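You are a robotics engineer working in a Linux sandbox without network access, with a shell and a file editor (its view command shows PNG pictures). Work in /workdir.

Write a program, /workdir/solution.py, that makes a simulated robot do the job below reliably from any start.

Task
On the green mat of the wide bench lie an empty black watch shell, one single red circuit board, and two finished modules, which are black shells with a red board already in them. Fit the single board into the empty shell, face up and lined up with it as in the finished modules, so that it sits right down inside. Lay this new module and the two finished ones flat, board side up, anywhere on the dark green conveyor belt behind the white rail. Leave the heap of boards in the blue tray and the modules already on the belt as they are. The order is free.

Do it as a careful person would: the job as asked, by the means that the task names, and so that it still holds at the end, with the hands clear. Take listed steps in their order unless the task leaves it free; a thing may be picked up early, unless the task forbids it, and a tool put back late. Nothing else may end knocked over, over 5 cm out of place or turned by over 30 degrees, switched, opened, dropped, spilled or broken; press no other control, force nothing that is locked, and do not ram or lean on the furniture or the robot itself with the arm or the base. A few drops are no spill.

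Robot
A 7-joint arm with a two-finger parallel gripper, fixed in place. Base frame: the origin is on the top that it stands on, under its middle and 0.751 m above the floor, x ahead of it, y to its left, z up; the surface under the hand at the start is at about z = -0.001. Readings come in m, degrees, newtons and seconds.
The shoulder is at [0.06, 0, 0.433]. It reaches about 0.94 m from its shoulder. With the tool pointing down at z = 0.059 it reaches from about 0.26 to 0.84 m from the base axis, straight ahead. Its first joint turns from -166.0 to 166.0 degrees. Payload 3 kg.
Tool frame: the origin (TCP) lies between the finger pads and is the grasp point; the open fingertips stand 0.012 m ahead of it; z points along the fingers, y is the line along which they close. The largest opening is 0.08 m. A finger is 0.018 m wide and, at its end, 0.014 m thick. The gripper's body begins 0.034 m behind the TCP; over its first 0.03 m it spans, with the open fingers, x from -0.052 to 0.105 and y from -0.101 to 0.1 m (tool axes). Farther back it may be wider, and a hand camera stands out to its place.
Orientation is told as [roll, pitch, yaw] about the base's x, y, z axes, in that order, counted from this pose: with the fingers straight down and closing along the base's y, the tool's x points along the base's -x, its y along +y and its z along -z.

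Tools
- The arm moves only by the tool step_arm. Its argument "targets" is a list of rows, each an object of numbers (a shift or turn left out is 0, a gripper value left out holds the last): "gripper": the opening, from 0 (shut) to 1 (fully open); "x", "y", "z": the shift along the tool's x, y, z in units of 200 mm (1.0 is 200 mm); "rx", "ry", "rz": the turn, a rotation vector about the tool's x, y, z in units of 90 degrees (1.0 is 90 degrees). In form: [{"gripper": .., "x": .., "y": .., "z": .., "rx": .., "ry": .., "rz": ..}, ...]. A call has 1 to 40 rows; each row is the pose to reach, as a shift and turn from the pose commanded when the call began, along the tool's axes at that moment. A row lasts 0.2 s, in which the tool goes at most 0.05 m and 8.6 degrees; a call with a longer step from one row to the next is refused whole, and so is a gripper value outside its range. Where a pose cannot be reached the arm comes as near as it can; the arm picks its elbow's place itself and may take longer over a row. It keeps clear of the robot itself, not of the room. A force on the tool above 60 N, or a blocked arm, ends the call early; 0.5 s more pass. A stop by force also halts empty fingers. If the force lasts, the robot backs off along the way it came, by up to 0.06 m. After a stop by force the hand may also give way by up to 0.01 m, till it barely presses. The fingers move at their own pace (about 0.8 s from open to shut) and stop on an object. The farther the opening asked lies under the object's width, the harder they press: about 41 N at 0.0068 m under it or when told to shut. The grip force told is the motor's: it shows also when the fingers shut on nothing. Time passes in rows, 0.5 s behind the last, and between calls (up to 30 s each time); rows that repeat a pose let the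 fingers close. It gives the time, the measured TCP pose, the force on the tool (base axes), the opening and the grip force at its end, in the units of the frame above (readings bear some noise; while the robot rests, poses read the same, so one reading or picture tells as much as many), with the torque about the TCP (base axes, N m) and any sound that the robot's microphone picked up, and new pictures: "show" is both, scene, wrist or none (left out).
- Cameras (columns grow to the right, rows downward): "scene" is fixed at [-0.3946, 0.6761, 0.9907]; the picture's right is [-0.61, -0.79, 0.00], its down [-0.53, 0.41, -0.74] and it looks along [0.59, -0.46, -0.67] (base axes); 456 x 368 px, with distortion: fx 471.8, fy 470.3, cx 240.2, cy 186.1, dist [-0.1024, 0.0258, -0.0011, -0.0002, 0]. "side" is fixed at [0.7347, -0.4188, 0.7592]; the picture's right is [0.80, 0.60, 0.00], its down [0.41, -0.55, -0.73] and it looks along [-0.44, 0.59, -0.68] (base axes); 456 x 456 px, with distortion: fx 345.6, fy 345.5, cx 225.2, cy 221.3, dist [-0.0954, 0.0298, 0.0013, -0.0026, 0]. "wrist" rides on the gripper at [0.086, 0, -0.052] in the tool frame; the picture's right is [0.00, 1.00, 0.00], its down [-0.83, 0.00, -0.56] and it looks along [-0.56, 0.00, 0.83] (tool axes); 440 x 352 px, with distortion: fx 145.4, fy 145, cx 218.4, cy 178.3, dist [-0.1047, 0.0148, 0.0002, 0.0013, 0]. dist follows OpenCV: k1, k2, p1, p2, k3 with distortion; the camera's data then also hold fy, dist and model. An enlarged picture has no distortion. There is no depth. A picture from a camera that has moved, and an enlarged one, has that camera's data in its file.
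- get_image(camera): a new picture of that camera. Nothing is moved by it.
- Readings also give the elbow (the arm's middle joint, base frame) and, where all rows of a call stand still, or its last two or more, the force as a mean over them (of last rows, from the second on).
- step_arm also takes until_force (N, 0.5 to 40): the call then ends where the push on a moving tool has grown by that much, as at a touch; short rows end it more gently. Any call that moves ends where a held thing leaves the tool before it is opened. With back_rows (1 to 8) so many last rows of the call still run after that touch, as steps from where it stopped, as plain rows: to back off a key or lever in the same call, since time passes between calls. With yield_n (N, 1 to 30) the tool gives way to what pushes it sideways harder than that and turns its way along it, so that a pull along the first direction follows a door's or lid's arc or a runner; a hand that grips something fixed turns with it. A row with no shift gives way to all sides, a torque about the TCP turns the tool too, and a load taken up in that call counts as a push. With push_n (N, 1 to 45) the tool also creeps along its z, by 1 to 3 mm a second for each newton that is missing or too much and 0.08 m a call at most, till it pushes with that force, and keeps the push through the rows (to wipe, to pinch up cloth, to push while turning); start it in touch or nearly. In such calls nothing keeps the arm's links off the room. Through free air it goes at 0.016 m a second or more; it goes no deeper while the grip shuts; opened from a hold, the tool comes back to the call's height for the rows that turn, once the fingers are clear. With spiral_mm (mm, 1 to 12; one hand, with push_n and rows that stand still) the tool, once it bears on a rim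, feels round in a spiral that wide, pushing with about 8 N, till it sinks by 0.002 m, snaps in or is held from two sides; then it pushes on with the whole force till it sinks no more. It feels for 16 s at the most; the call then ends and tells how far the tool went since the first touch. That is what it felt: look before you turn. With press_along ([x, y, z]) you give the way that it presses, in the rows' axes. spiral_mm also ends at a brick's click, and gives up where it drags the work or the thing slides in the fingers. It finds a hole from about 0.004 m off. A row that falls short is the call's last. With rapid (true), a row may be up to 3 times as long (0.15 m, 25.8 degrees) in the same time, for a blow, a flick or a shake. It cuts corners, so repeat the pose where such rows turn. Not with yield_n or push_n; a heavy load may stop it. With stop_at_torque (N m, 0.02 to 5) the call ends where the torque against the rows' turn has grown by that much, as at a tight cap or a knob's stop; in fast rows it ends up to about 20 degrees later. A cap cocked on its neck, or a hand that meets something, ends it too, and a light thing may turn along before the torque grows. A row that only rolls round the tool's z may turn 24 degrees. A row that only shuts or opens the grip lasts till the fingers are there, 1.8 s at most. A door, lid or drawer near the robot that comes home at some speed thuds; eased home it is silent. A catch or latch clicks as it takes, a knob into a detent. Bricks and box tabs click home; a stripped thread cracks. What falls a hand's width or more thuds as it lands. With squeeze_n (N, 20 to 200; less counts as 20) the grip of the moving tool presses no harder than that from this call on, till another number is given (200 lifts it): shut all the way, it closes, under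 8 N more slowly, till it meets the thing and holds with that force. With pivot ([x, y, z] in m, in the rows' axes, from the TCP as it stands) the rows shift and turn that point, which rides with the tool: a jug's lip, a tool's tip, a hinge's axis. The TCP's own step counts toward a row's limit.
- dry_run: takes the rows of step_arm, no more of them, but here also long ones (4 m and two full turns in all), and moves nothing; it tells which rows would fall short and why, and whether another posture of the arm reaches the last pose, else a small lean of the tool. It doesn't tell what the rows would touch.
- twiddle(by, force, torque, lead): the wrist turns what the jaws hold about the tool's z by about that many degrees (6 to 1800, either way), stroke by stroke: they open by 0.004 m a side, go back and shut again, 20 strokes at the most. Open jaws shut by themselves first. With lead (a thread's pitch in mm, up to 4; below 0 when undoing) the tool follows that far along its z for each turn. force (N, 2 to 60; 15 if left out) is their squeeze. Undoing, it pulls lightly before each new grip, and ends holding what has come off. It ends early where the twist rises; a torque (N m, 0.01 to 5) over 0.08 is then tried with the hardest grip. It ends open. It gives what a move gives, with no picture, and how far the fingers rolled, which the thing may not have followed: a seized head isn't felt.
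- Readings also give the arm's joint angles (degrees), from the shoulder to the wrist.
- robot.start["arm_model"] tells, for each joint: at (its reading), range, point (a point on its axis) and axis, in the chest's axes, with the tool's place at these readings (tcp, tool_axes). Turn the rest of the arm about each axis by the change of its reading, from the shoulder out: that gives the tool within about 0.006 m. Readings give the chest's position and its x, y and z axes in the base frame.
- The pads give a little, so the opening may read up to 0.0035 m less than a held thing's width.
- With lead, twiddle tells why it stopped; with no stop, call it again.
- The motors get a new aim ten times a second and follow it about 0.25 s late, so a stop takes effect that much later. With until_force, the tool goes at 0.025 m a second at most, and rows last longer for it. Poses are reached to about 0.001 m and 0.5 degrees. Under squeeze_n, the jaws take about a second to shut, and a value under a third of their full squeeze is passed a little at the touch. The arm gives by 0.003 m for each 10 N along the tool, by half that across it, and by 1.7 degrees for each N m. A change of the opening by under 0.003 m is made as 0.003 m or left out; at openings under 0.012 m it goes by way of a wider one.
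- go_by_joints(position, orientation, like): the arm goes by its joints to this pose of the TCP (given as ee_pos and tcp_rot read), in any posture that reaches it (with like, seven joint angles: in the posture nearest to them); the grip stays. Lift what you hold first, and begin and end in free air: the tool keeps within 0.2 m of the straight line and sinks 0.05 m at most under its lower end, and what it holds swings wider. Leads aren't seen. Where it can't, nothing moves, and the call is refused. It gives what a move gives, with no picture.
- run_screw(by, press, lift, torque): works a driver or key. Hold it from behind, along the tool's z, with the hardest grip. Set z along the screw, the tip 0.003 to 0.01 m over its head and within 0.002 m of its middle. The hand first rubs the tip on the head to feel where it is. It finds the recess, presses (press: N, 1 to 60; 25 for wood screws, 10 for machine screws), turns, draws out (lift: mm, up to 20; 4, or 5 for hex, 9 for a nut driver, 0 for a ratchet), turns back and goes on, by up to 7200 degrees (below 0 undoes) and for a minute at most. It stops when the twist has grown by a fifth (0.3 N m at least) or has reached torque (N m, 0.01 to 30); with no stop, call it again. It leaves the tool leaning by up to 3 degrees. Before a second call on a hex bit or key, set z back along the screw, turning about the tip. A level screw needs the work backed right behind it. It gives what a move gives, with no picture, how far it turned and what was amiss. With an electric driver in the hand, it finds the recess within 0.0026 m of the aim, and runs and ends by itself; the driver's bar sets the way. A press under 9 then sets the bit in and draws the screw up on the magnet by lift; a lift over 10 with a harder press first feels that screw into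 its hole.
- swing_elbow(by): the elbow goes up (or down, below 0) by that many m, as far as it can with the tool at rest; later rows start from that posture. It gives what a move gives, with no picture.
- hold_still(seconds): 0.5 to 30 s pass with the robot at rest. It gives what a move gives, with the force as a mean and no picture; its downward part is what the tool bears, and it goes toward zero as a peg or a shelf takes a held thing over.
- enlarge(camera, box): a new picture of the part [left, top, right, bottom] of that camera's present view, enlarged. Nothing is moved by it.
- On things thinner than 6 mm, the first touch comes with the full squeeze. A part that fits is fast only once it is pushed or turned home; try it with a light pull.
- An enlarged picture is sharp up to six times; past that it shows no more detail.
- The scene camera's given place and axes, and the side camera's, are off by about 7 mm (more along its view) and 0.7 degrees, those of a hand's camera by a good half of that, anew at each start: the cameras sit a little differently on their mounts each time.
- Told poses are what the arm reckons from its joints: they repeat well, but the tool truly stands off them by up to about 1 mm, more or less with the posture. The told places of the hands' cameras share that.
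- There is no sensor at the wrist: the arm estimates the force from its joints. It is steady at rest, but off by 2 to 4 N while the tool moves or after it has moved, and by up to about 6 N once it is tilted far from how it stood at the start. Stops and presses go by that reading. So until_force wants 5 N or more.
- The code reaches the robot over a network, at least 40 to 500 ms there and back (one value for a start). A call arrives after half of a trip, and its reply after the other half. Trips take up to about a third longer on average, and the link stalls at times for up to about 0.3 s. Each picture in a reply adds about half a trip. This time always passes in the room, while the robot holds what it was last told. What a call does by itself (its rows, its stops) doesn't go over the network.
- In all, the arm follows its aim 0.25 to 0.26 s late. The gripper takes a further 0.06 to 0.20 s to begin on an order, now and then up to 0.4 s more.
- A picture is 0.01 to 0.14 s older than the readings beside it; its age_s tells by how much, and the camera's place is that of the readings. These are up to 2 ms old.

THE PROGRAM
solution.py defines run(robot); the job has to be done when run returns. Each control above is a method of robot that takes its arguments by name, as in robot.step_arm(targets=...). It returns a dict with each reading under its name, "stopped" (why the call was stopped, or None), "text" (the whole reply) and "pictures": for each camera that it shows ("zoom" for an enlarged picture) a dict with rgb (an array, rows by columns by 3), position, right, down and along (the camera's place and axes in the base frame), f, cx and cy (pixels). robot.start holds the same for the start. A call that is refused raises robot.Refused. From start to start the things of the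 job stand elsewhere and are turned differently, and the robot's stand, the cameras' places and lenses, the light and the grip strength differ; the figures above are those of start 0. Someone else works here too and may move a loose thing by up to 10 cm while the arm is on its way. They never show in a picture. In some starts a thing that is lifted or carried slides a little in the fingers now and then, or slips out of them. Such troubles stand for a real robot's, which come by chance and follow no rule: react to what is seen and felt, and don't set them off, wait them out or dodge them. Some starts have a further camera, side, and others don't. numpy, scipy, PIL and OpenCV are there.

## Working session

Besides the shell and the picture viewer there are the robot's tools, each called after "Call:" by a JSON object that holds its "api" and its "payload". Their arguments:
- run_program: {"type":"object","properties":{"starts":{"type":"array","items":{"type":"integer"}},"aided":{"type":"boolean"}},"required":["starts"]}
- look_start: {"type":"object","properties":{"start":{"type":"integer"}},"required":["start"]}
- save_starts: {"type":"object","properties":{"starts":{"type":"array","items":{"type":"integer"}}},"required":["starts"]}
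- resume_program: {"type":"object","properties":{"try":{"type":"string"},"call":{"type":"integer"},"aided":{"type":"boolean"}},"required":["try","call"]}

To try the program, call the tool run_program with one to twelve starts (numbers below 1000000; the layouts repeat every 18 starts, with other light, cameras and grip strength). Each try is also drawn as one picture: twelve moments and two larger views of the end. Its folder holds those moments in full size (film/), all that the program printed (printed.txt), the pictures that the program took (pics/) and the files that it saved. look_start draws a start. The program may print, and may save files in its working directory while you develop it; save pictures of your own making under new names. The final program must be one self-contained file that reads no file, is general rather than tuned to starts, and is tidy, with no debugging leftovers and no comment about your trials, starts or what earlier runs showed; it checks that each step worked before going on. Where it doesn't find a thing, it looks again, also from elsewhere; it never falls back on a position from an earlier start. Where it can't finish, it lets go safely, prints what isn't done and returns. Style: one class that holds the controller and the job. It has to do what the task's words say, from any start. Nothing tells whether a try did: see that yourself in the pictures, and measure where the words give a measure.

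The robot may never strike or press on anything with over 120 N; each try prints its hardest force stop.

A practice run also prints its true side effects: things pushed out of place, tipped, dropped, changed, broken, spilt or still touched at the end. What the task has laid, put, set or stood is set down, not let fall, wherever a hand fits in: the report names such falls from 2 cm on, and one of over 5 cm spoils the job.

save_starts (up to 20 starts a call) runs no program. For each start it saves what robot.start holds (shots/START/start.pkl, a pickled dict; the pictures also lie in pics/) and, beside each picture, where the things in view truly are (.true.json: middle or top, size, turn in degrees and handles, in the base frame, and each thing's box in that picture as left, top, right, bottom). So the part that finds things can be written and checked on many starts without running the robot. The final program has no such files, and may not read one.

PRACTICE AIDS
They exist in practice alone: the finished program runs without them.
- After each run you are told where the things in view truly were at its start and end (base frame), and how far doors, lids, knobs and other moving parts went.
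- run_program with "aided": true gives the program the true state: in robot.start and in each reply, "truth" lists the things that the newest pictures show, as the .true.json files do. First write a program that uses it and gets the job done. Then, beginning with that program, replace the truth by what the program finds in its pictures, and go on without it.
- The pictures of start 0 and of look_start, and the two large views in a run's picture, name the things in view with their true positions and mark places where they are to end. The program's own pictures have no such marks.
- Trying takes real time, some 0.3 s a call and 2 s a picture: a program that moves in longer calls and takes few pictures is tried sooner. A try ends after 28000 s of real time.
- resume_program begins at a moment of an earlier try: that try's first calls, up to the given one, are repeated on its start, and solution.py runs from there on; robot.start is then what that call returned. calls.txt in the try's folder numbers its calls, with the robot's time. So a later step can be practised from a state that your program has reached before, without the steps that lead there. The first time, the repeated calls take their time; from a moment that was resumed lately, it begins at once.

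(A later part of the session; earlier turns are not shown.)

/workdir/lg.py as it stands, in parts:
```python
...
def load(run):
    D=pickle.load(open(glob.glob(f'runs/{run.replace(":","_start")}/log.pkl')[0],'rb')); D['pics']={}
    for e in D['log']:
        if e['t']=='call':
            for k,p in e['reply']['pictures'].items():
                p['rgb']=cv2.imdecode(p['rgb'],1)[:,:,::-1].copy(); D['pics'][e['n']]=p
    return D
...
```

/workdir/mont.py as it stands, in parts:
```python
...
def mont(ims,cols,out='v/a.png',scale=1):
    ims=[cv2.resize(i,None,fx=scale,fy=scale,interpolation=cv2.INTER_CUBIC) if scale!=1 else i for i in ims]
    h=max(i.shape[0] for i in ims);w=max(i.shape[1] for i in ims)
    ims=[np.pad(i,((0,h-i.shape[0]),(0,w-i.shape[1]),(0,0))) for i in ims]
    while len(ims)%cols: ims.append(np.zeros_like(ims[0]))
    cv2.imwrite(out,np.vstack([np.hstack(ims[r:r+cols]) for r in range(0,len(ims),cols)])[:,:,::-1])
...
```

Call:
{"api": "run_program", "payload": {"starts": [100,101,102,103,104,105,106,107,108,109,110,111]}}

```text
start 100: the program ran to its end; ended at 391 s after 253 calls; force stops 0; side effects: none; picture: runs/032_start100/film.png
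truly, at the start (base frame, m): wet-glued red circuit board middle [0.414, 0.325, 0.001], turned -91.0 degrees; work shell top [0.533, 0.427, 0.001], turned -105.0 degrees; black watch shell middle [0.533, 0.427, 0.002], turned -105.0 degrees; green conveyor belt middle [0.802, 0.382, -0.042], turned -91.0 degrees; wet-glued watch module middle [0.394, 0.491, 0.002], turned -105.0 degrees; cured watch module middle [0.176, 0.301, 0.002], turned -79.0 degrees; press lever middle [0.238, 0.064, 0.259], turned to -0.0 degrees (shut 0.0, open 88.0); ram of the press middle [0.201, 0.101, 0.153], slid to 0.0 (shut 0.0, open 0.041); wet-glued red circuit board middle [0.398, 0.477, 0.004], turned -105.0 degrees; bonded red circuit board middle [0.186, 0.29, 0.004], turned -79.0 degrees; fitted red circuit board middle [0.645, 0.288, 0.405], turned -103.0 degrees; black watch module middle [0.656, 0.3, 0.403], turned -103.0 degrees; black watch module middle [0.662, 0.363, 0.407], turned -98.0 degrees; fitted red circuit board middle [0.668, 0.35, 0.408], turned -98.0 degrees; black watch module middle [0.672, 0.4, 0.404], turned -10.0 degrees; red circuit board middle [0.677, 0.409, 0.426], turned 112.0 degrees
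truly, at the end (base frame, m): wet-glued red circuit board middle [0.673, 0.394, 0.0], turned 89.0 degrees; work shell top [0.68, 0.381, -0.003], turned 90.0 degrees; black watch shell middle [0.68, 0.381, -0.002], turned 90.0 degrees; green conveyor belt middle [0.802, 0.382, -0.042], turned -91.0 degrees; wet-glued watch module middle [0.698, 0.471, -0.002], turned 178.0 degrees; cured watch module middle [0.679, 0.28, -0.002], turned 89.0 degrees; black watch module middle [0.662, 0.363, 0.407], turned -98.0 degrees; fitted red circuit board middle [0.668, 0.35, 0.408], turned -98.0 degrees; fitted red circuit board middle [0.645, 0.288, 0.405], turned -103.0 degrees; black watch module middle [0.656, 0.3, 0.403], turned -103.0 degrees; black watch module middle [0.672, 0.4, 0.404], turned -10.0 degrees; red circuit board middle [0.677, 0.409, 0.426], turned 112.0 degrees; red circuit board middle [0.67, 0.349, 0.43], turned 59.0 degrees; black watch module middle [0.695, 0.36, 0.41], turned -95.0 degrees; fitted red circuit board middle [0.691, 0.345, 0.409], turned -95.0 degrees; fitted red circuit board middle [0.688, 0.29, 0.41], turned -133.0 degrees
truly, parts that move: press lever turns from 0 (shut) to 88 (open) degrees: -0 at the start, -0 to -0 on the way, -0 at the end; ram of the press slides from 0 (shut) to 41 (open) mm: 0 at the start, 0 to 0 on the way, 0 at the end; slide table of the press slides from 0 (shut) to 75 (open) mm: 0 at the start, 0 to 0 on the way, 0 at the end
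Trouble: a board has come up without its shell.
Trouble: a board has come up without its shell.
Not done: the loose board was not seen to sit right down in the shell.

start 101: the program ran to its end; ended at 282 s after 192 calls; force stops 0; side effects: none; picture: runs/032_start101/film.png
truly, at the start (base frame, m): wet-glued red circuit board middle [0.53, -0.055, 0.0], turned -131.0 degrees; work shell top [0.74, 0.014, -0.001], turned 95.0 degrees; black watch shell middle [0.74, 0.014, 0.0], turned 95.0 degrees; green conveyor belt middle [0.862, -0.264, -0.044], turned -131.0 degrees; wet-glued watch module middle [0.622, 0.085, 0.0], turned -145.0 degrees; cured watch module middle [0.334, 0.081, 0.0], turned -119.0 degrees; wet-glued red circuit board middle [0.616, 0.071, 0.002], turned -145.0 degrees; black watch module middle [0.743, -0.187, 0.406], turned -139.0 degrees; heaped red circuit board middle [0.736, 0.269, 0.08], turned -74.0 degrees; fitted red circuit board middle [0.74, -0.201, 0.406], turned -139.0 degrees; bonded red circuit board middle [0.334, 0.066, 0.002], turned -119.0 degrees; fitted red circuit board middle [0.682, -0.233, 0.404], turned -144.0 degrees; black watch module middle [0.697, -0.231, 0.402], turned -144.0 degrees; heaped red circuit board middle [0.744, 0.282, 0.084], turned 31.0 degrees; red circuit board middle [0.784, -0.161, 0.425], turned 72.0 degrees; heaped red circuit board middle [0.782, 0.248, 0.07], turned -28.0 degrees
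truly, at the end (base frame, m): wet-glued red circuit board middle [0.815, -0.133, -0.002], turned 138.0 degrees; work shell top [0.829, -0.136, -0.005], turned 138.0 degrees; black watch shell middle [0.829, -0.136, -0.004], turned 138.0 degrees; green conveyor belt middle [0.862, -0.264, -0.044], turned -131.0 degrees; wet-glued watch module middle [0.783, -0.188, -0.004], turned 137.0 degrees; cured watch module middle [0.703, -0.25, -0.004], turned 47.0 degrees; black watch module middle [0.743, -0.187, 0.406], turned -139.0 degrees; fitted red circuit board middle [0.74, -0.201, 0.406], turned -139.0 degrees; red circuit board middle [0.784, -0.161, 0.425], turned 72.0 degrees; fitted red circuit board middle [0.682, -0.233, 0.404], turned -144.0 degrees; black watch module middle [0.697, -0.231, 0.402], turned -144.0 degrees; red circuit board middle [0.74, -0.203, 0.429], turned 18.0 degrees; black watch module middle [0.774, -0.207, 0.422], turned -89.0 degrees; fitted red circuit board middle [0.737, -0.234, 0.422], turned 42.0 degrees; fitted red circuit board middle [0.716, -0.26, 0.409], turned -173.0 degrees; black watch module middle [0.733, -0.247, 0.417], turned 42.0 degrees
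truly, parts that move: press lever turns from 0 (shut) to 88 (open) degrees: -0 at the start, -0 to -0 on the way, -0 at the end; slide table of the press slides from 0 (shut) to 75 (open) mm: 0 at the start, 0 to 0 on the way, 0 at the end; ram of the press slides from 0 (shut) to 41 (open) mm: 0 at the start, 0 to 0 on the way, 0 at the end

start 102: the program ran to its end; ended at 293 s after 174 calls; force stops 0; side effects: none; picture: runs/032_start102/film.png
truly, at the start (base frame, m): wet-glued red circuit board middle [0.452, -0.391, 0.0], turned -83.0 degrees; work shell top [0.54, -0.242, 0.0], turned 63.0 degrees; black watch shell middle [0.54, -0.242, 0.0], turned 63.0 degrees; green conveyor belt middle [0.829, -0.285, -0.043], turned -83.0 degrees; wet-glued watch module middle [0.41, -0.229, 0.0], turned -97.0 degrees; cured watch module middle [0.219, -0.445, 0.0], turned -71.0 degrees; fitted red circuit board middle [0.681, 0.148, 0.402], turned -38.0 degrees; black watch module middle [0.675, 0.162, 0.403], turned -38.0 degrees; heaped red circuit board middle [0.528, 0.052, 0.074], turned -152.0 degrees; heaped red circuit board middle [0.534, 0.05, 0.076], turned 8.0 degrees; heaped red circuit board middle [0.543, 0.059, 0.077], turned 66.0 degrees; heaped red circuit board middle [0.49, 0.025, 0.076], turned -121.0 degrees; heaped red circuit board middle [0.538, 0.042, 0.07], turned 176.0 degrees; heaped red circuit board middle [0.505, 0.102, 0.075], turned -105.0 degrees; heaped red circuit board middle [0.508, 0.046, 0.065], turned 151.0 degrees; heaped red circuit board middle [0.528, 0.08, 0.066], turned -32.0 degrees
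truly, at the end (base frame, m): wet-glued red circuit board middle [0.693, -0.266, -0.001], turned 97.0 degrees; work shell top [0.702, -0.279, -0.004], turned 97.0 degrees; black watch shell middle [0.702, -0.279, -0.004], turned 97.0 degrees; green conveyor belt middle [0.829, -0.285, -0.043], turned -83.0 degrees; wet-glued watch module middle [0.7, -0.359, -0.004], turned -83.0 degrees; cured watch module middle [0.675, -0.161, -0.004], turned -82.0 degrees; black watch module middle [0.693, -0.321, 0.406], turned -91.0 degrees; fitted red circuit board middle [0.701, -0.333, 0.406], turned -91.0 degrees; black watch module middle [0.698, -0.284, 0.402], turned -2.0 degrees; fitted red circuit board middle [0.686, -0.398, 0.404], turned -96.0 degrees; red circuit board middle [0.701, -0.274, 0.425], turned 120.0 degrees; black watch module middle [0.695, -0.385, 0.402], turned -96.0 degrees; fitted red circuit board middle [0.709, -0.277, 0.413], turned -2.0 degrees; red circuit board middle [0.702, -0.335, 0.429], turned 66.0 degrees; black watch module middle [0.726, -0.32, 0.409], turned -88.0 degrees; fitted red circuit board middle [0.723, -0.335, 0.408], turned -88.0 degrees
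truly, parts that move: slide table of the press slides from 0 (shut) to 75 (open) mm: 0 at the start, 0 to 0 on the way, 0 at the end; ram of the press slides from 0 (shut) to 41 (open) mm: 0 at the start, 0 to 0 on the way, 0 at the end; press lever turns from 0 (shut) to 88 (open) degrees: -0 at the start, -0 to -0 on the way, -0 at the end

start 103: the program ran to its end; ended at 258 s after 187 calls; force stops 0; side effects: none; picture: runs/032_start103/film.png
truly, at the start (base frame, m): wet-glued red circuit board middle [0.506, -0.039, -0.002], turned -132.0 degrees; work shell top [0.673, 0.001, -0.002], turned 137.0 degrees; black watch shell middle [0.673, 0.001, -0.001], turned 137.0 degrees; green conveyor belt middle [0.837, -0.25, -0.045], turned -132.0 degrees; wet-glued watch module middle [0.6, 0.1, -0.001], turned -146.0 degrees; cured watch module middle [0.311, 0.099, -0.001], turned -120.0 degrees; black door fob middle [0.499, -0.384, 0.4], turned -167.0 degrees; fitted red circuit board middle [0.657, -0.218, 0.402], turned -144.0 degrees; black watch module middle [0.673, -0.216, 0.401], turned -144.0 degrees; black phone middle [0.605, -0.355, 0.401], turned -136.0 degrees; fitted red circuit board middle [0.658, -0.27, 0.421], turned -114.0 degrees; black watch module middle [0.665, -0.289, 0.401], turned -53.0 degrees; black watch module middle [0.67, -0.261, 0.419], turned -114.0 degrees; black watch module middle [0.675, -0.272, 0.41], turned -101.0 degrees; fitted red circuit board middle [0.691, -0.245, 0.407], turned -174.0 degrees; press lever middle [0.203, -0.12, 0.256], turned to -0.0 degrees (shut 0.0, open 88.0)
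truly, at the end (base frame, m): wet-glued red circuit board middle [0.769, -0.138, -0.003], turned 136.0 degrees; work shell top [0.784, -0.141, -0.006], turned 137.0 degrees; black watch shell middle [0.784, -0.141, -0.005], turned 137.0 degrees; green conveyor belt middle [0.837, -0.25, -0.045], turned -132.0 degrees; wet-glued watch module middle [0.735, -0.192, -0.005], turned 137.0 degrees; cured watch module middle [0.654, -0.254, -0.005], turned 46.0 degrees; black watch module middle [0.719, -0.172, 0.404], turned -139.0 degrees; fitted red circuit board middle [0.715, -0.186, 0.405], turned -139.0 degrees; fitted red circuit board middle [0.657, -0.218, 0.402], turned -144.0 degrees; black watch module middle [0.673, -0.216, 0.401], turned -144.0 degrees; black watch module middle [0.75, -0.151, 0.401], turned -51.0 degrees; red circuit board middle [0.76, -0.147, 0.423], turned 71.0 degrees; red circuit board middle [0.715, -0.188, 0.428], turned 18.0 degrees; fitted red circuit board middle [0.763, -0.155, 0.411], turned -51.0 degrees; black watch module middle [0.742, -0.196, 0.408], turned -136.0 degrees; fitted red circuit board middle [0.729, -0.204, 0.406], turned -136.0 degrees
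truly, parts that move: press lever turns from 0 (shut) to 88 (open) degrees: -0 at the start, -0 to -0 on the way, -0 at the end; ram of the press slides from 0 (shut) to 41 (open) mm: 0 at the start, 0 to 0 on the way, 0 at the end; slide table of the press slides from 0 (shut) to 75 (open) mm: 0 at the start, 0 to 0 on the way, 0 at the end

start 104: the program ran to its end; ended at 276 s after 192 calls; force stops 0; side effects: none; picture: runs/032_start104/film.png
truly, at the start (base frame, m): wet-glued red circuit board middle [0.538, -0.052, 0.001], turned -135.0 degrees; work shell top [0.736, -0.011, 0.001], turned 102.0 degrees; black watch shell middle [0.736, -0.011, 0.001], turned 102.0 degrees; green conveyor belt middle [0.856, -0.282, -0.042], turned -135.0 degrees; wet-glued watch module middle [0.64, 0.081, 0.001], turned -149.0 degrees; cured watch module middle [0.351, 0.097, 0.001], turned -123.0 degrees; heaped red circuit board middle [0.713, 0.314, 0.064], turned -153.0 degrees; heaped red circuit board middle [0.706, 0.329, 0.048], turned -144.0 degrees; heaped red circuit board middle [0.732, 0.33, 0.075], turned -84.0 degrees; heaped red circuit board middle [0.714, 0.353, 0.069], turned -121.0 degrees; heaped red circuit board middle [0.725, 0.324, 0.074], turned -76.0 degrees; heaped red circuit board middle [0.715, 0.344, 0.046], turned 161.0 degrees; heaped red circuit board middle [0.735, 0.345, 0.059], turned 12.0 degrees; heaped red circuit board middle [0.765, 0.258, 0.082], turned -78.0 degrees; heaped red circuit board middle [0.757, 0.305, 0.076], turned 132.0 degrees; heaped red circuit board middle [0.774, 0.27, 0.086], turned 27.0 degrees
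truly, at the end (base frame, m): wet-glued red circuit board middle [0.787, -0.183, -0.001], turned 134.0 degrees; work shell top [0.801, -0.187, -0.003], turned 133.0 degrees; black watch shell middle [0.801, -0.187, -0.003], turned 133.0 degrees; green conveyor belt middle [0.856, -0.282, -0.042], turned -135.0 degrees; wet-glued watch module middle [0.75, -0.237, -0.003], turned 134.0 degrees; cured watch module middle [0.667, -0.294, -0.003], turned 44.0 degrees; black watch module middle [0.742, -0.198, 0.407], turned -142.0 degrees; fitted red circuit board middle [0.738, -0.211, 0.407], turned -142.0 degrees; black watch module middle [0.775, -0.178, 0.403], turned -54.0 degrees; red circuit board middle [0.785, -0.175, 0.426], turned 68.0 degrees; fitted red circuit board middle [0.678, -0.24, 0.405], turned -148.0 degrees; black watch module middle [0.693, -0.239, 0.403], turned -148.0 degrees; red circuit board middle [0.737, -0.214, 0.43], turned 15.0 degrees; black watch module middle [0.764, -0.223, 0.41], turned -140.0 degrees; black watch module middle [0.772, -0.22, 0.423], turned -93.0 degrees; fitted red circuit board middle [0.75, -0.231, 0.409], turned -140.0 degrees
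truly, parts that move: press lever turns from 0 (shut) to 88 (open) degrees: -0 at the start, -0 to -0 on the way, -0 at the end; slide table of the press slides from 0 (shut) to 75 (open) mm: 0 at the start, 0 to 0 on the way, 0 at the end; ram of the press slides from 0 (shut) to 41 (open) mm: 0 at the start, 0 to 0 on the way, 0 at the end

start 105: the program ran to its end; ended at 509 s after 329 calls; force stops 0; side effects: none; picture: runs/032_start105/film.png
truly, at the start (base frame, m): wet-glued red circuit board middle [0.414, 0.311, -0.001], turned -91.0 degrees; work shell top [0.526, 0.434, -0.001], turned -156.0 degrees; black watch shell middle [0.526, 0.434, -0.001], turned -156.0 degrees; green conveyor belt middle [0.802, 0.368, -0.044], turned -91.0 degrees; wet-glued watch module middle [0.394, 0.478, -0.001], turned -105.0 degrees; cured watch module middle [0.176, 0.288, -0.001], turned -79.0 degrees; press lever middle [0.237, 0.051, 0.257], turned to -0.0 degrees (shut 0.0, open 88.0); ram of the press middle [0.2, 0.088, 0.151], slid to 0.0 (shut 0.0, open 0.041); bonded red circuit board middle [0.186, 0.277, 0.002], turned -79.0 degrees; wet-glued red circuit board middle [0.397, 0.463, 0.002], turned -105.0 degrees; slide table of the press middle [0.188, 0.088, 0.018], slid to 0.0 (shut 0.0, open 0.075); fitted red circuit board middle [0.644, 0.274, 0.403], turned -103.0 degrees; black watch module middle [0.655, 0.286, 0.401], turned -103.0 degrees; fitted red circuit board middle [0.668, 0.336, 0.405], turned -98.0 degrees; black watch module middle [0.661, 0.349, 0.405], turned -98.0 degrees; fitted red circuit board middle [0.687, 0.276, 0.408], turned -133.0 degrees
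truly, at the end (base frame, m): wet-glued red circuit board middle [0.681, 0.369, -0.002], turned 179.0 degrees; work shell top [0.694, 0.376, -0.005], turned 179.0 degrees; black watch shell middle [0.694, 0.376, -0.005], turned 179.0 degrees; green conveyor belt middle [0.802, 0.368, -0.044], turned -91.0 degrees; wet-glued watch module middle [0.694, 0.457, -0.005], turned 179.0 degrees; cured watch module middle [0.676, 0.278, -0.005], turned 89.0 degrees; black watch module middle [0.661, 0.349, 0.405], turned -98.0 degrees; fitted red circuit board middle [0.668, 0.336, 0.405], turned -98.0 degrees; fitted red circuit board middle [0.644, 0.274, 0.403], turned -103.0 degrees; black watch module middle [0.671, 0.386, 0.401], turned -10.0 degrees; black watch module middle [0.655, 0.286, 0.401], turned -103.0 degrees; red circuit board middle [0.676, 0.395, 0.424], turned 112.0 degrees; red circuit board middle [0.669, 0.335, 0.428], turned 59.0 degrees; fitted red circuit board middle [0.684, 0.391, 0.412], turned -10.0 degrees; black watch module middle [0.695, 0.346, 0.408], turned -96.0 degrees; fitted red circuit board middle [0.69, 0.331, 0.407], turned -96.0 degrees
truly, parts that move: press lever turns from 0 (shut) to 88 (open) degrees: -0 at the start, -0 to -0 on the way, -0 at the end; ram of the press slides from 0 (shut) to 41 (open) mm: 0 at the start, 0 to 0 on the way, 0 at the end; slide table of the press slides from 0 (shut) to 75 (open) mm: 0 at the start, 0 to 0 on the way, 0 at the end
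Trouble: a board has come up without its shell.
Trouble: a board has come up without its shell.
Trouble: a board has come up without its shell.
Trouble: a board has come up without its shell.
Not done: the loose board was not seen to sit right down in the shell.

start 106: the program ran to its end; ended at 216 s after 162 calls; force stops 0; side effects: none; picture: runs/032_start106/film.png
truly, at the start (base frame, m): wet-glued red circuit board middle [0.449, 0.175, -0.004], turned -40.0 degrees; work shell top [0.437, 0.327, -0.005], turned -38.0 degrees; black watch shell middle [0.437, 0.327, -0.004], turned -38.0 degrees; green conveyor belt middle [0.651, 0.511, -0.048], turned -40.0 degrees; wet-glued watch module middle [0.307, 0.265, -0.004], turned -54.0 degrees; cured watch module middle [0.316, -0.024, -0.004], turned -28.0 degrees; black watch module middle [0.576, 0.391, 0.402], turned -48.0 degrees; black watch module middle [0.554, 0.421, 0.398], turned 41.0 degrees; fitted red circuit board middle [0.59, 0.387, 0.402], turned -48.0 degrees; black watch module middle [0.621, 0.345, 0.398], turned -53.0 degrees; fitted red circuit board middle [0.624, 0.33, 0.4], turned -53.0 degrees; red circuit board middle [0.55, 0.431, 0.421], turned 163.0 degrees; fitted red circuit board middle [0.558, 0.434, 0.409], turned 41.0 degrees; black watch module middle [0.6, 0.415, 0.405], turned -45.0 degrees; red circuit board middle [0.593, 0.387, 0.425], turned 110.0 degrees; fitted red circuit board middle [0.608, 0.401, 0.403], turned -45.0 degrees
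truly, at the end (base frame, m): wet-glued red circuit board middle [0.61, 0.368, -0.006], turned -40.0 degrees; work shell top [0.595, 0.371, -0.009], turned -40.0 degrees; black watch shell middle [0.595, 0.371, -0.008], turned -40.0 degrees; green conveyor belt middle [0.651, 0.511, -0.048], turned -40.0 degrees; wet-glued watch module middle [0.521, 0.438, -0.008], turned -40.0 degrees; cured watch module middle [0.469, 0.485, -0.008], turned 50.0 degrees; black watch module middle [0.576, 0.391, 0.402], turned -48.0 degrees; fitted red circuit board middle [0.59, 0.387, 0.402], turned -48.0 degrees; fitted red circuit board middle [0.624, 0.33, 0.4], turned -53.0 degrees; black watch module middle [0.621, 0.345, 0.398], turned -53.0 degrees; black watch module middle [0.554, 0.421, 0.398], turned 41.0 degrees; red circuit board middle [0.55, 0.431, 0.421], turned 163.0 degrees; red circuit board middle [0.593, 0.387, 0.425], turned 110.0 degrees; fitted red circuit board middle [0.558, 0.434, 0.409], turned 41.0 degrees; black watch module middle [0.6, 0.415, 0.405], turned -45.0 degrees; fitted red circuit board middle [0.608, 0.401, 0.403], turned -45.0 degrees
truly, parts that move: press lever turns from 0 (shut) to 88 (open) degrees: -0 at the start, -0 to -0 on the way, -0 at the end; slide table of the press slides from 0 (shut) to 75 (open) mm: 0 at the start, 0 to 0 on the way, 0 at the end; ram of the press slides from 0 (shut) to 41 (open) mm: 0 at the start, 0 to 0 on the way, 0 at the end

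start 107: the program ran to its end; ended at 273 s after 189 calls; force stops 0; side effects: none; picture: runs/032_start107/film.png
truly, at the start (base frame, m): wet-glued red circuit board middle [0.454, 0.262, 0.001], turned -93.0 degrees; work shell top [0.574, 0.418, 0.001], turned 1.0 degrees; black watch shell middle [0.574, 0.418, 0.002], turned 1.0 degrees; green conveyor belt middle [0.844, 0.302, -0.042], turned -93.0 degrees; wet-glued watch module middle [0.441, 0.429, 0.002], turned -107.0 degrees; cured watch module middle [0.216, 0.249, 0.002], turned -81.0 degrees; press lever middle [0.267, 0.009, 0.259], turned to -0.0 degrees (shut 0.0, open 88.0); fitted red circuit board middle [0.683, 0.215, 0.405], turned -106.0 degrees; black phone middle [0.728, 0.075, 0.404], turned -97.0 degrees; black watch module middle [0.695, 0.226, 0.403], turned -106.0 degrees; fitted red circuit board middle [0.717, 0.174, 0.423], turned -75.0 degrees; ram of the press middle [0.232, 0.047, 0.153], slid to 0.0 (shut 0.0, open 0.041); black hard case middle [0.714, -0.043, 0.404], turned -128.0 degrees; black watch module middle [0.721, 0.189, 0.422], turned -75.0 degrees; lid of the hard case middle [0.714, -0.044, 0.415], turned to -0.0 degrees (shut 0.0, open 150.0); black door fob middle [0.713, -0.049, 0.422], turned -118.0 degrees
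truly, at the end (base frame, m): wet-glued red circuit board middle [0.718, 0.326, 0.0], turned 87.0 degrees; work shell top [0.724, 0.312, -0.003], turned 86.0 degrees; black watch shell middle [0.724, 0.312, -0.002], turned 86.0 degrees; green conveyor belt middle [0.844, 0.302, -0.042], turned -93.0 degrees; wet-glued watch module middle [0.719, 0.213, -0.002], turned 86.0 degrees; cured watch module middle [0.746, 0.401, -0.002], turned 176.0 degrees; black watch module middle [0.704, 0.289, 0.407], turned -101.0 degrees; fitted red circuit board middle [0.709, 0.276, 0.408], turned -101.0 degrees; fitted red circuit board middle [0.683, 0.215, 0.405], turned -106.0 degrees; red circuit board middle [0.72, 0.334, 0.426], turned 110.0 degrees; black watch module middle [0.695, 0.226, 0.403], turned -106.0 degrees; red circuit board middle [0.711, 0.274, 0.43], turned 56.0 degrees; black watch module middle [0.74, 0.292, 0.423], turned -51.0 degrees; fitted red circuit board middle [0.727, 0.248, 0.424], turned 80.0 degrees; fitted red circuit board middle [0.727, 0.215, 0.41], turned -136.0 degrees; black watch module middle [0.732, 0.235, 0.418], turned 80.0 degrees
truly, parts that move: press lever turns from 0 (shut) to 88 (open) degrees: -0 at the start, -0 to -0 on the way, -0 at the end; ram of the press slides from 0 (shut) to 41 (open) mm: 0 at the start, 0 to 0 on the way, 0 at the end; lid of the hard case turns from 0 (shut) to 150 (open) degrees: -0 at the start, -0 to -0 on the way, -0 at the end; slide table of the press slides from 0 (shut) to 75 (open) mm: 0 at the start, 0 to 0 on the way, 0 at the end

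start 108: the program ran to its end; ended at 282 s after 208 calls; force stops 0; side effects: none; picture: runs/032_start108/film.png
truly, at the start (base frame, m): wet-glued red circuit board middle [0.467, 0.102, 0.003], turned -50.0 degrees; work shell top [0.442, 0.3, 0.003], turned 87.0 degrees; black watch shell middle [0.442, 0.3, 0.004], turned 87.0 degrees; green conveyor belt middle [0.723, 0.4, -0.04], turned -50.0 degrees; wet-glued watch module middle [0.343, 0.215, 0.004], turned -64.0 degrees; cured watch module middle [0.303, -0.071, 0.004], turned -38.0 degrees; ram of the press middle [0.453, -0.206, 0.155], slid to 0.0 (shut 0.0, open 0.041); press lever middle [0.505, -0.209, 0.261], turned to -0.0 degrees (shut 0.0, open 88.0); slide table of the press middle [0.443, -0.214, 0.022], slid to 0.0 (shut 0.0, open 0.075); bonded red circuit board middle [0.318, -0.073, 0.006], turned -38.0 degrees; probe clamp of the tester middle [0.658, -0.406, 0.135], turned to 105.0 degrees (shut 0.0, open 105.0); wet-glued red circuit board middle [0.355, 0.206, 0.006], turned -64.0 degrees
truly, at the end (base frame, m): wet-glued red circuit board middle [0.599, 0.353, 0.002], turned 130.0 degrees; work shell top [0.613, 0.348, -0.001], turned 129.0 degrees; black watch shell middle [0.613, 0.348, 0.0], turned 129.0 degrees; green conveyor belt middle [0.723, 0.4, -0.04], turned -50.0 degrees; wet-glued watch module middle [0.655, 0.28, 0.0], turned -50.0 degrees; cured watch module middle [0.555, 0.417, 0.0], turned 130.0 degrees; black watch module middle [0.629, 0.294, 0.409], turned -57.0 degrees; black watch module middle [0.613, 0.328, 0.406], turned 31.0 degrees; fitted red circuit board middle [0.642, 0.288, 0.41], turned -57.0 degrees; fitted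 red circuit board middle [0.666, 0.226, 0.407], turned -62.0 degrees; black watch module middle [0.666, 0.242, 0.406], turned -62.0 degrees; red circuit board middle [0.644, 0.288, 0.433], turned 100.0 degrees; light blue tray middle [0.536, 0.438, 0.423], turned -62.0 degrees; red circuit board middle [0.674, 0.322, 0.446], turned 130.0 degrees; black watch module middle [0.71, 0.233, 0.424], turned -32.0 degrees; small light blue tray middle [0.551, 0.451, 0.429], turned -60.0 degrees
truly, parts that move: ram of the press slides from 0 (shut) to 41 (open) mm: 0 at the start, 0 to 0 on the way, 0 at the end; press lever turns from 0 (shut) to 88 (open) degrees: -0 at the start, -0 to -0 on the way, -0 at the end; slide table of the press slides from 0 (shut) to 75 (open) mm: 0 at the start, 0 to 0 on the way, 0 at the end; probe clamp of the tester turns from 0 (shut) to 105 (open) degrees: 105 at the start, 105 to 105 on the way, 105 at the end; lid of the hard case turns from 0 (shut) to 150 (open) degrees: -0 at the start, -0 to -0 on the way, -0 at the end
Trouble: a board has come up without its shell.
Not done: the loose board was not seen to sit right down in the shell.

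start 109: the program ran to its end; ended at 259 s after 170 calls; force stops 0; side effects: none; picture: runs/032_start109/film.png
truly, at the start (base frame, m): wet-glued red circuit board middle [0.453, 0.161, -0.004], turned -47.0 degrees; work shell top [0.452, 0.304, -0.004], turned 94.0 degrees; black watch shell middle [0.452, 0.304, -0.004], turned 94.0 degrees; green conveyor belt middle [0.693, 0.471, -0.047], turned -47.0 degrees; wet-glued watch module middle [0.323, 0.267, -0.004], turned -61.0 degrees; cured watch module middle [0.297, -0.02, -0.004], turned -35.0 degrees; heaped red circuit board middle [0.138, 0.407, 0.081], turned 115.0 degrees; heaped red circuit board middle [0.15, 0.398, 0.077], turned 10.0 degrees; heaped red circuit board middle [0.202, 0.49, 0.083], turned 85.0 degrees; heaped red circuit board middle [0.176, 0.442, 0.066], turned 56.0 degrees; heaped red circuit board middle [0.209, 0.469, 0.062], turned -104.0 degrees; heaped red circuit board middle [0.178, 0.445, 0.054], turned 111.0 degrees; heaped red circuit board middle [0.181, 0.455, 0.059], turned 52.0 degrees; heaped red circuit board middle [0.236, 0.518, 0.072], turned -84.0 degrees; heaped red circuit board middle [0.16, 0.497, 0.073], turned 177.0 degrees; heaped red circuit board middle [0.162, 0.43, 0.058], turned -110.0 degrees
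truly, at the end (base frame, m): wet-glued red circuit board middle [0.568, 0.413, -0.005], turned 132.0 degrees; work shell top [0.582, 0.409, -0.008], turned 132.0 degrees; black watch shell middle [0.582, 0.409, -0.008], turned 132.0 degrees; green conveyor belt middle [0.693, 0.471, -0.047], turned -47.0 degrees; wet-glued watch module middle [0.654, 0.313, -0.008], turned -47.0 degrees; cured watch module middle [0.515, 0.482, -0.008], turned 132.0 degrees; black watch module middle [0.604, 0.361, 0.402], turned -54.0 degrees; fitted red circuit board middle [0.618, 0.356, 0.402], turned -54.0 degrees; black watch module middle [0.586, 0.394, 0.398], turned 34.0 degrees; red circuit board middle [0.583, 0.404, 0.421], turned 156.0 degrees; fitted red circuit board middle [0.644, 0.295, 0.4], turned -59.0 degrees; black watch module middle [0.644, 0.311, 0.398], turned -59.0 degrees; fitted red circuit board middle [0.592, 0.406, 0.409], turned 34.0 degrees; red circuit board middle [0.62, 0.356, 0.425], turned 103.0 degrees; black watch module middle [0.631, 0.382, 0.405], turned -52.0 degrees; black watch module middle [0.627, 0.39, 0.418], turned -5.0 degrees
truly, parts that move: slide table of the press slides from 0 (shut) to 75 (open) mm: 0 at the start, 0 to 0 on the way, 0 at the end; ram of the press slides from 0 (shut) to 41 (open) mm: 0 at the start, 0 to 0 on the way, 0 at the end; press lever turns from 0 (shut) to 88 (open) degrees: -0 at the start, -0 to -0 on the way, -0 at the end

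start 110: the program ran to its end; ended at 386 s after 287 calls; force stops 0; side effects: none; picture: runs/032_start110/film.png
truly, at the start (base frame, m): wet-glued red circuit board middle [0.524, -0.046, 0.002], turned -136.0 degrees; work shell top [0.728, 0.005, 0.002], turned -110.0 degrees; black watch shell middle [0.728, 0.005, 0.002], turned -110.0 degrees; green conveyor belt middle [0.838, -0.28, -0.041], turned -136.0 degrees; wet-glued watch module middle [0.627, 0.086, 0.002], turned -150.0 degrees; cured watch module middle [0.339, 0.106, 0.002], turned -124.0 degrees; press lever middle [0.215, -0.105, 0.259], turned to -0.0 degrees (shut 0.0, open 88.0); black hard case middle [0.509, -0.446, 0.404], turned -171.0 degrees; lid of the hard case middle [0.509, -0.446, 0.416], turned to -0.0 degrees (shut 0.0, open 150.0); black door fob middle [0.506, -0.456, 0.422], turned -161.0 degrees; black phone middle [0.599, -0.368, 0.404], turned -140.0 degrees; ram of the press middle [0.215, -0.053, 0.154], slid to 0.0 (shut 0.0, open 0.041); fitted red circuit board middle [0.578, -0.332, 0.0], turned 92.0 degrees; fitted red circuit board middle [0.661, -0.235, 0.406], turned -148.0 degrees; black watch module middle [0.663, -0.307, 0.404], turned -57.0 degrees; black watch module middle [0.585, -0.345, -0.002], turned 92.0 degrees
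truly, at the end (base frame, m): wet-glued red circuit board middle [0.775, -0.162, 0.0], turned 43.0 degrees; work shell top [0.77, -0.177, -0.002], turned 43.0 degrees; black watch shell middle [0.77, -0.177, -0.002], turned 43.0 degrees; green conveyor belt middle [0.838, -0.28, -0.041], turned -136.0 degrees; wet-glued watch module middle [0.659, -0.306, -0.002], turned 133.0 degrees; cured watch module middle [0.697, -0.246, -0.002], turned 43.0 degrees; black watch module middle [0.726, -0.194, 0.408], turned -143.0 degrees; black watch module middle [0.759, -0.175, 0.404], turned -55.0 degrees; red circuit board middle [0.769, -0.172, 0.427], turned 67.0 degrees; fitted red circuit board middle [0.661, -0.235, 0.406], turned -148.0 degrees; black watch module middle [0.677, -0.234, 0.404], turned -148.0 degrees; red circuit board middle [0.721, -0.209, 0.431], turned 14.0 degrees; black watch module middle [0.705, -0.256, 0.409], turned -178.0 degrees; light blue tray middle [0.863, -0.091, 0.421], turned -148.0 degrees; red circuit board middle [0.758, -0.236, 0.444], turned 44.0 degrees; black watch module middle [0.671, -0.279, 0.422], turned -118.0 degrees
truly, parts that move: press lever turns from 0 (shut) to 88 (open) degrees: -0 at the start, -0 to -0 on the way, -0 at the end; lid of the hard case turns from 0 (shut) to 150 (open) degrees: -0 at the start, -0 to -0 on the way, -0 at the end; ram of the press slides from 0 (shut) to 41 (open) mm: 0 at the start, 0 to 0 on the way, 0 at the end; slide table of the press slides from 0 (shut) to 75 (open) mm: 0 at the start, 0 to 0 on the way, 0 at the end; probe clamp of the tester turns from 0 (shut) to 105 (open) degrees: 105 at the start, 105 to 105 on the way, 105 at the end
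Trouble: a board has come up without its shell.
Trouble: a board has come up without its shell.
Trouble: a board has come up without its shell.
Not done: the loose board was not seen to sit right down in the shell.

start 111: the program ran to its end; ended at 334 s after 215 calls; force stops 0; side effects: none; picture: runs/032_start111/film.png
truly, at the start (base frame, m): wet-glued red circuit board middle [0.509, -0.117, -0.005], turned -140.0 degrees; work shell top [0.706, -0.101, -0.005], turned 54.0 degrees; black watch shell middle [0.706, -0.101, -0.004], turned 54.0 degrees; green conveyor belt middle [0.806, -0.373, -0.048], turned -140.0 degrees; wet-glued watch module middle [0.622, 0.007, -0.004], turned -154.0 degrees; cured watch module middle [0.336, 0.048, -0.004], turned -128.0 degrees; wet-glued red circuit board middle [0.613, -0.005, -0.002], turned -154.0 degrees; fitted red circuit board middle [0.633, -0.316, 0.399], turned -152.0 degrees; black watch module middle [0.648, -0.316, 0.398], turned -152.0 degrees; black watch module middle [0.701, -0.279, 0.401], turned -147.0 degrees; red circuit board middle [0.745, -0.26, 0.42], turned 63.0 degrees; black watch module middle [0.675, -0.34, 0.403], turned 178.0 degrees; red circuit board middle [0.694, -0.294, 0.425], turned 10.0 degrees; black watch module middle [0.64, -0.36, 0.416], turned -122.0 degrees; fitted red circuit board middle [0.626, -0.368, 0.418], turned -122.0 degrees; black watch module middle [0.728, -0.303, 0.418], turned -98.0 degrees
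truly, at the end (base frame, m): wet-glued red circuit board middle [0.739, -0.257, -0.006], turned 39.0 degrees; work shell top [0.733, -0.271, -0.009], turned 39.0 degrees; black watch shell middle [0.733, -0.271, -0.008], turned 39.0 degrees; green conveyor belt middle [0.806, -0.373, -0.048], turned -140.0 degrees; wet-glued watch module middle [0.656, -0.334, -0.008], turned 39.0 degrees; cured watch module middle [0.814, -0.227, -0.008], turned 129.0 degrees; black watch module middle [0.701, -0.279, 0.401], turned -147.0 degrees; fitted red circuit board middle [0.695, -0.292, 0.402], turned -147.0 degrees; black watch module middle [0.735, -0.263, 0.398], turned -59.0 degrees; fitted red circuit board middle [0.633, -0.316, 0.399], turned -152.0 degrees; red circuit board middle [0.745, -0.26, 0.42], turned 63.0 degrees; black watch module middle [0.648, -0.316, 0.398], turned -152.0 degrees; red circuit board middle [0.694, -0.294, 0.425], turned 10.0 degrees; fitted red circuit board middle [0.706, -0.313, 0.403], turned -145.0 degrees; black watch module middle [0.728, -0.303, 0.418], turned -98.0 degrees; fitted red circuit board middle [0.662, -0.347, 0.404], turned 178.0 degrees
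truly, parts that move: press lever turns from 0 (shut) to 88 (open) degrees: -0 at the start, -0 to -0 on the way, -0 at the end; ram of the press slides from 0 (shut) to 41 (open) mm: 0 at the start, 0 to 0 on the way, 0 at the end; slide table of the press slides from 0 (shut) to 75 (open) mm: 0 at the start, 0 to 0 on the way, 0 at the end
Trouble: a part slipped out of the fingers.
```

```bash
cd /workdir && ls runs/032_start100 runs/032_start100/pics | head -100 | tr '\n' ' '; sed -n 88,125p runs/032_start100/calls.txt | cut -c1-160; cat pics.py
```

```text
runs/032_start100: calls.txt film film.png pics printed.txt solution.py  runs/032_start100/pics: 000_scene.json 000_scene.png 000_side.json 000_side.png 000_wrist.json 000_wrist.png 001_zoom.json 001_zoom.png 005_wrist.json 005_wrist.png 006_zoom.json 006_zoom.png 007_zoom.json 007_zoom.png 008_zoom.json 008_zoom.png 009_zoom.json 009_zoom.png 010_zoom.json 010_zoom.png 013_wrist.json 013_wrist.png 017_wrist.json 017_wrist.png 020_wrist.json 020_wrist.png 034_zoom.json 034_zoom.png 036_zoom.json 036_zoom.png 040_zoom.json 040_zoom.png 043_zoom.json 043_zoom.png 046_zoom.json 046_zoom.png 050_zoom.json 050_zoom.png 058_zoom.json 058_zoom.png 061_zoom.json 061_zoom.png 062_zoom.json 062_zoom.png 066_zoom.json 066_zoom.png 072_zoom.json 072_zoom.png 075_zoom.json 075_zoom.png 080_zoom.json 080_zoom.png 088_zoom.json 088_zoom.png 108_zoom.json 108_zoom.png 114_zoom.json 114_zoom.png 120_zoom.json 120_zoom.png 127_zoom.json 127_zoom.png 134_zoom.json 134_zoom.png 140_zoom.json 140_zoom.png 147_zoom.json 147_zoom.png 154_zoom.json 154_zoom.png 164_wrist.json 164_wrist.png 165_zoom.json 165_zoom.png 166_zoom.json 166_zoom.png 176_zoom.json 176_zoom.png 184_zoom.json 184_zoom.png 193_zoom.json 193_zoom.png 203_wrist.json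 203_wrist.png 204_zoom.json 204_zoom.png 205_zoom.json 205_zoom.png 214_zoom.json 214_zoom.png 220_zoom.json 88 135.3 s enlarge
89 136.1 s dry_run
90 137.2 s step_arm
91 138.3 s step_arm
92 139.4 s step_arm
93 139.7 s enlarge
94 142.5 s step_arm
95 143.8 s step_arm
96 145.3 s step_arm
97 146.7 s step_arm
98 146.9 s enlarge
99 148.8 s step_arm
100 153.6 s step_arm
101 155.7 s step_arm
102 157.4 s go_by_joints
103 161.0 s step_arm
104 161.2 s enlarge
105 162.5 s step_arm
106 165.5 s step_arm
107 166.9 s step_arm
108 168.2 s step_arm
109 169.4 s step_arm
110 169.6 s enlarge
111 170.3 s dry_run
112 172.3 s step_arm
113 177.0 s step_arm
114 178.5 s step_arm
115 178.7 s enlarge
116 179.5 s dry_run
117 180.8 s step_arm
118 182.0 s step_arm
119 183.1 s step_arm
120 184.2 s step_arm
121 184.4 s enlarge
122 187.1 s step_arm
123 188.4 s step_arm
124 189.5 s step_arm
125 190.8 s step_arm
from lg import *
ims=[]
for a in sys.argv[1:]:
    if ':' in a: D=load(a); run=a; continue
    im=D['pics'][int(a)]['rgb'].copy(); cv2.putText(im,run+' '+a,(4,20),0,.6,(255,255,0),2); ims.append(cv2.resize(im,(352,282),interpolation=cv2.INTER_AREA))
mont(ims,min(4,len(ims)))
```

```bash
cd /workdir && cat mont.py; cat runs/032_start100/pics/114_zoom.json; echo; cat > t_inhand.py <<'E'
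import sys,glob,json,cv2,numpy as np
from mont import mont
ims=[]
for run in sys.argv[1:]:
    d='runs/'+run.replace(':','_start')
    calls=[l.split() for l in open(d+'/calls.txt') if l[0].isdigit()]
    names=[c[3] for c in calls]
    zs=sorted(glob.glob(d+'/pics/*_zoom.png')); k=-1
    for i,n in enumerate(names):
        if n=='enlarge':
            k+=1
            j=json.load(open(zs[k][:-3]+'json'))
            print(run,calls[i][0],zs[k][-12:],np.round(j['position'],3),round(j['f']),[m[:2] for m in names[i+1:i+9]]) if i>85 else 0
E
python t_inhand.py 032:100
```

```text
import pickle,numpy as np,cv2,sys
def mont(ims,cols,out='v/a.png',scale=1):
    ims=[cv2.resize(i,None,fx=scale,fy=scale,interpolation=cv2.INTER_CUBIC) if scale!=1 else i for i in ims]
    h=max(i.shape[0] for i in ims);w=max(i.shape[1] for i in ims)
    ims=[np.pad(i,((0,h-i.shape[0]),(0,w-i.shape[1]),(0,0))) for i in ims]
    while len(ims)%cols: ims.append(np.zeros_like(ims[0]))
    cv2.imwrite(out,np.vstack([np.hstack(ims[r:r+cols]) for r in range(0,len(ims),cols)])[:,:,::-1])
def Z(run,n): return pickle.load(open(f'runs/{run}/{n}.pkl','rb'))['zoom']['pictures']['zoom']
{"position": [0.5354, 0.4801, 0.0745], "right": [0.9938, -0.1092, 0.0191], "down": [-0.1012, -0.8239, 0.5577], "along": [-0.0452, -0.5562, -0.8299], "f": 583.3, "cx": 207.2, "cy": 182.9, "age_s": 0.037}
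032:100 88 108_zoom.png [0.541 0.482 0.087] 496 ['dr', 'st', 'st', 'st', 'en', 'st', 'st', 'st']
032:100 93 114_zoom.png [0.535 0.48  0.074] 583 ['st', 'st', 'st', 'st', 'en', 'st', 'st', 'st']
032:100 98 120_zoom.png [0.535 0.48  0.087] 530 ['st', 'st', 'st', 'go', 'st', 'en', 'st', 'st']
032:100 104 127_zoom.png [0.687 0.326 0.083] 530 ['st', 'st', 'st', 'st', 'st', 'en', 'dr', 'st']
032:100 110 134_zoom.png [0.688 0.327 0.087] 490 ['dr', 'st', 'st', 'st', 'en', 'dr', 'st', 'st']
032:100 115 140_zoom.png [0.404 0.539 0.088] 487 ['dr', 'st', 'st', 'st', 'st', 'en', 'st', 'st']
032:100 121 147_zoom.png [0.398 0.546 0.075] 578 ['st', 'st', 'st', 'st', 'st', 'en', 'st', 'st']
032:100 127 154_zoom.png [0.398 0.545 0.088] 537 ['st', 'st', 'st', 'st', 'st', 'st', 'st', 'st']
032:100 137 165_zoom.png [0.336 0.32  0.452] 592 ['en', 'st', 'go', 'st', 'dr', 'dr', 'st', 'st']
032:100 138 166_zoom.png [0.336 0.32  0.452] 829 ['st', 'go', 'st', 'dr', 'dr', 'st', 'st', 'st']
032:100 147 176_zoom.png [0.385 0.437 0.087] 506 ['dr', 'st', 'st', 'st', 'st', 'st', 'en', 'st']
032:100 154 184_zoom.png [0.405 0.545 0.075] 585 ['st', 'st', 'st', 'st', 'st', 'st', 'st', 'en']
032:100 162 193_zoom.png [0.404 0.545 0.088] 530 ['st', 'st', 'st', 'st', 'st', 'st', 'st', 'st']
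032:100 172 204_zoom.png [0.336 0.319 0.452] 592 ['en', 'st', 'go', 'st', 'dr', 'st', 'st', 'st']
032:100 173 205_zoom.png [0.336 0.319 0.452] 840 ['st', 'go', 'st', 'dr', 'st', 'st', 'st', 'en']
032:100 181 214_zoom.png [0.168 0.353 0.087] 495 ['dr', 'st', 'st', 'st', 'st', 'en', 'st', 'st']
032:100 187 220_zoom.png [0.161 0.378 0.074] 669 ['st', 'st', 'st', 'st', 'st', 'st', 'st', 'st']
032:100 199 233_zoom.png [0.182 0.413 0.086] 495 ['dr', 'st', 'st', 'st', 'en', 'st', 'st', 'st']
032:100 204 238_zoom.png [0.178 0.411 0.076] 591 ['st', 'st', 'st', 'st', 'st', 'st', 'en', 'st']
032:100 211 246_zoom.png [0.179 0.412 0.088] 524 ['st', 'st', 'st', 'go', 'st', 'en', 'st', 'st']
032:100 217 253_zoom.png [0.684 0.227 0.083] 531 ['st', 'st', 'st', 'st', 'st', 'en', 'dr', 'st']
032:100 223 259_zoom.png [0.687 0.226 0.087] 501 ['dr', 'st', 'st', 'st', 'en', 'dr', 'st', 'st']
032:100 228 265_zoom.png [0.407 0.547 0.087] 501 ['dr', 'st', 'st', 'st', 'en', 'st', 'st', 'st']
032:100 233 270_zoom.png [0.405 0.545 0.074] 577 ['st', 'st', 'st', 'st', 'en', 'st', 'st', 'en']
032:100 238 275_zoom.png [0.406 0.545 0.087] 529 ['st', 'st', 'en', 'st', 'st', 'st', 'st', 'st']
032:100 241 279_zoom.png [0.751 0.48  0.083] 524 ['st', 'st', 'st', 'st', 'st', 'en', 'st', 'st']
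032:100 247 285_zoom.png [0.752 0.478 0.086] 492 ['st', 'st', 'st', 'st', 'ge', 'en']
032:100 253 292_zoom.png [0.337 0.318 0.452] 820 []
```

```bash
cd /workdir && python - <<'E'
import cv2
from mont import mont
ims=[]
for n in (120,154,193,246,275,140):
    im=cv2.imread(f'runs/032_start100/pics/{n}_zoom.png')[:,:,::-1].copy(); cv2.putText(im,str(n),(4,20),0,.7,(255,255,0),2); ims.append(im)
mont(ims,3)
E
```

```text
(no output)
```

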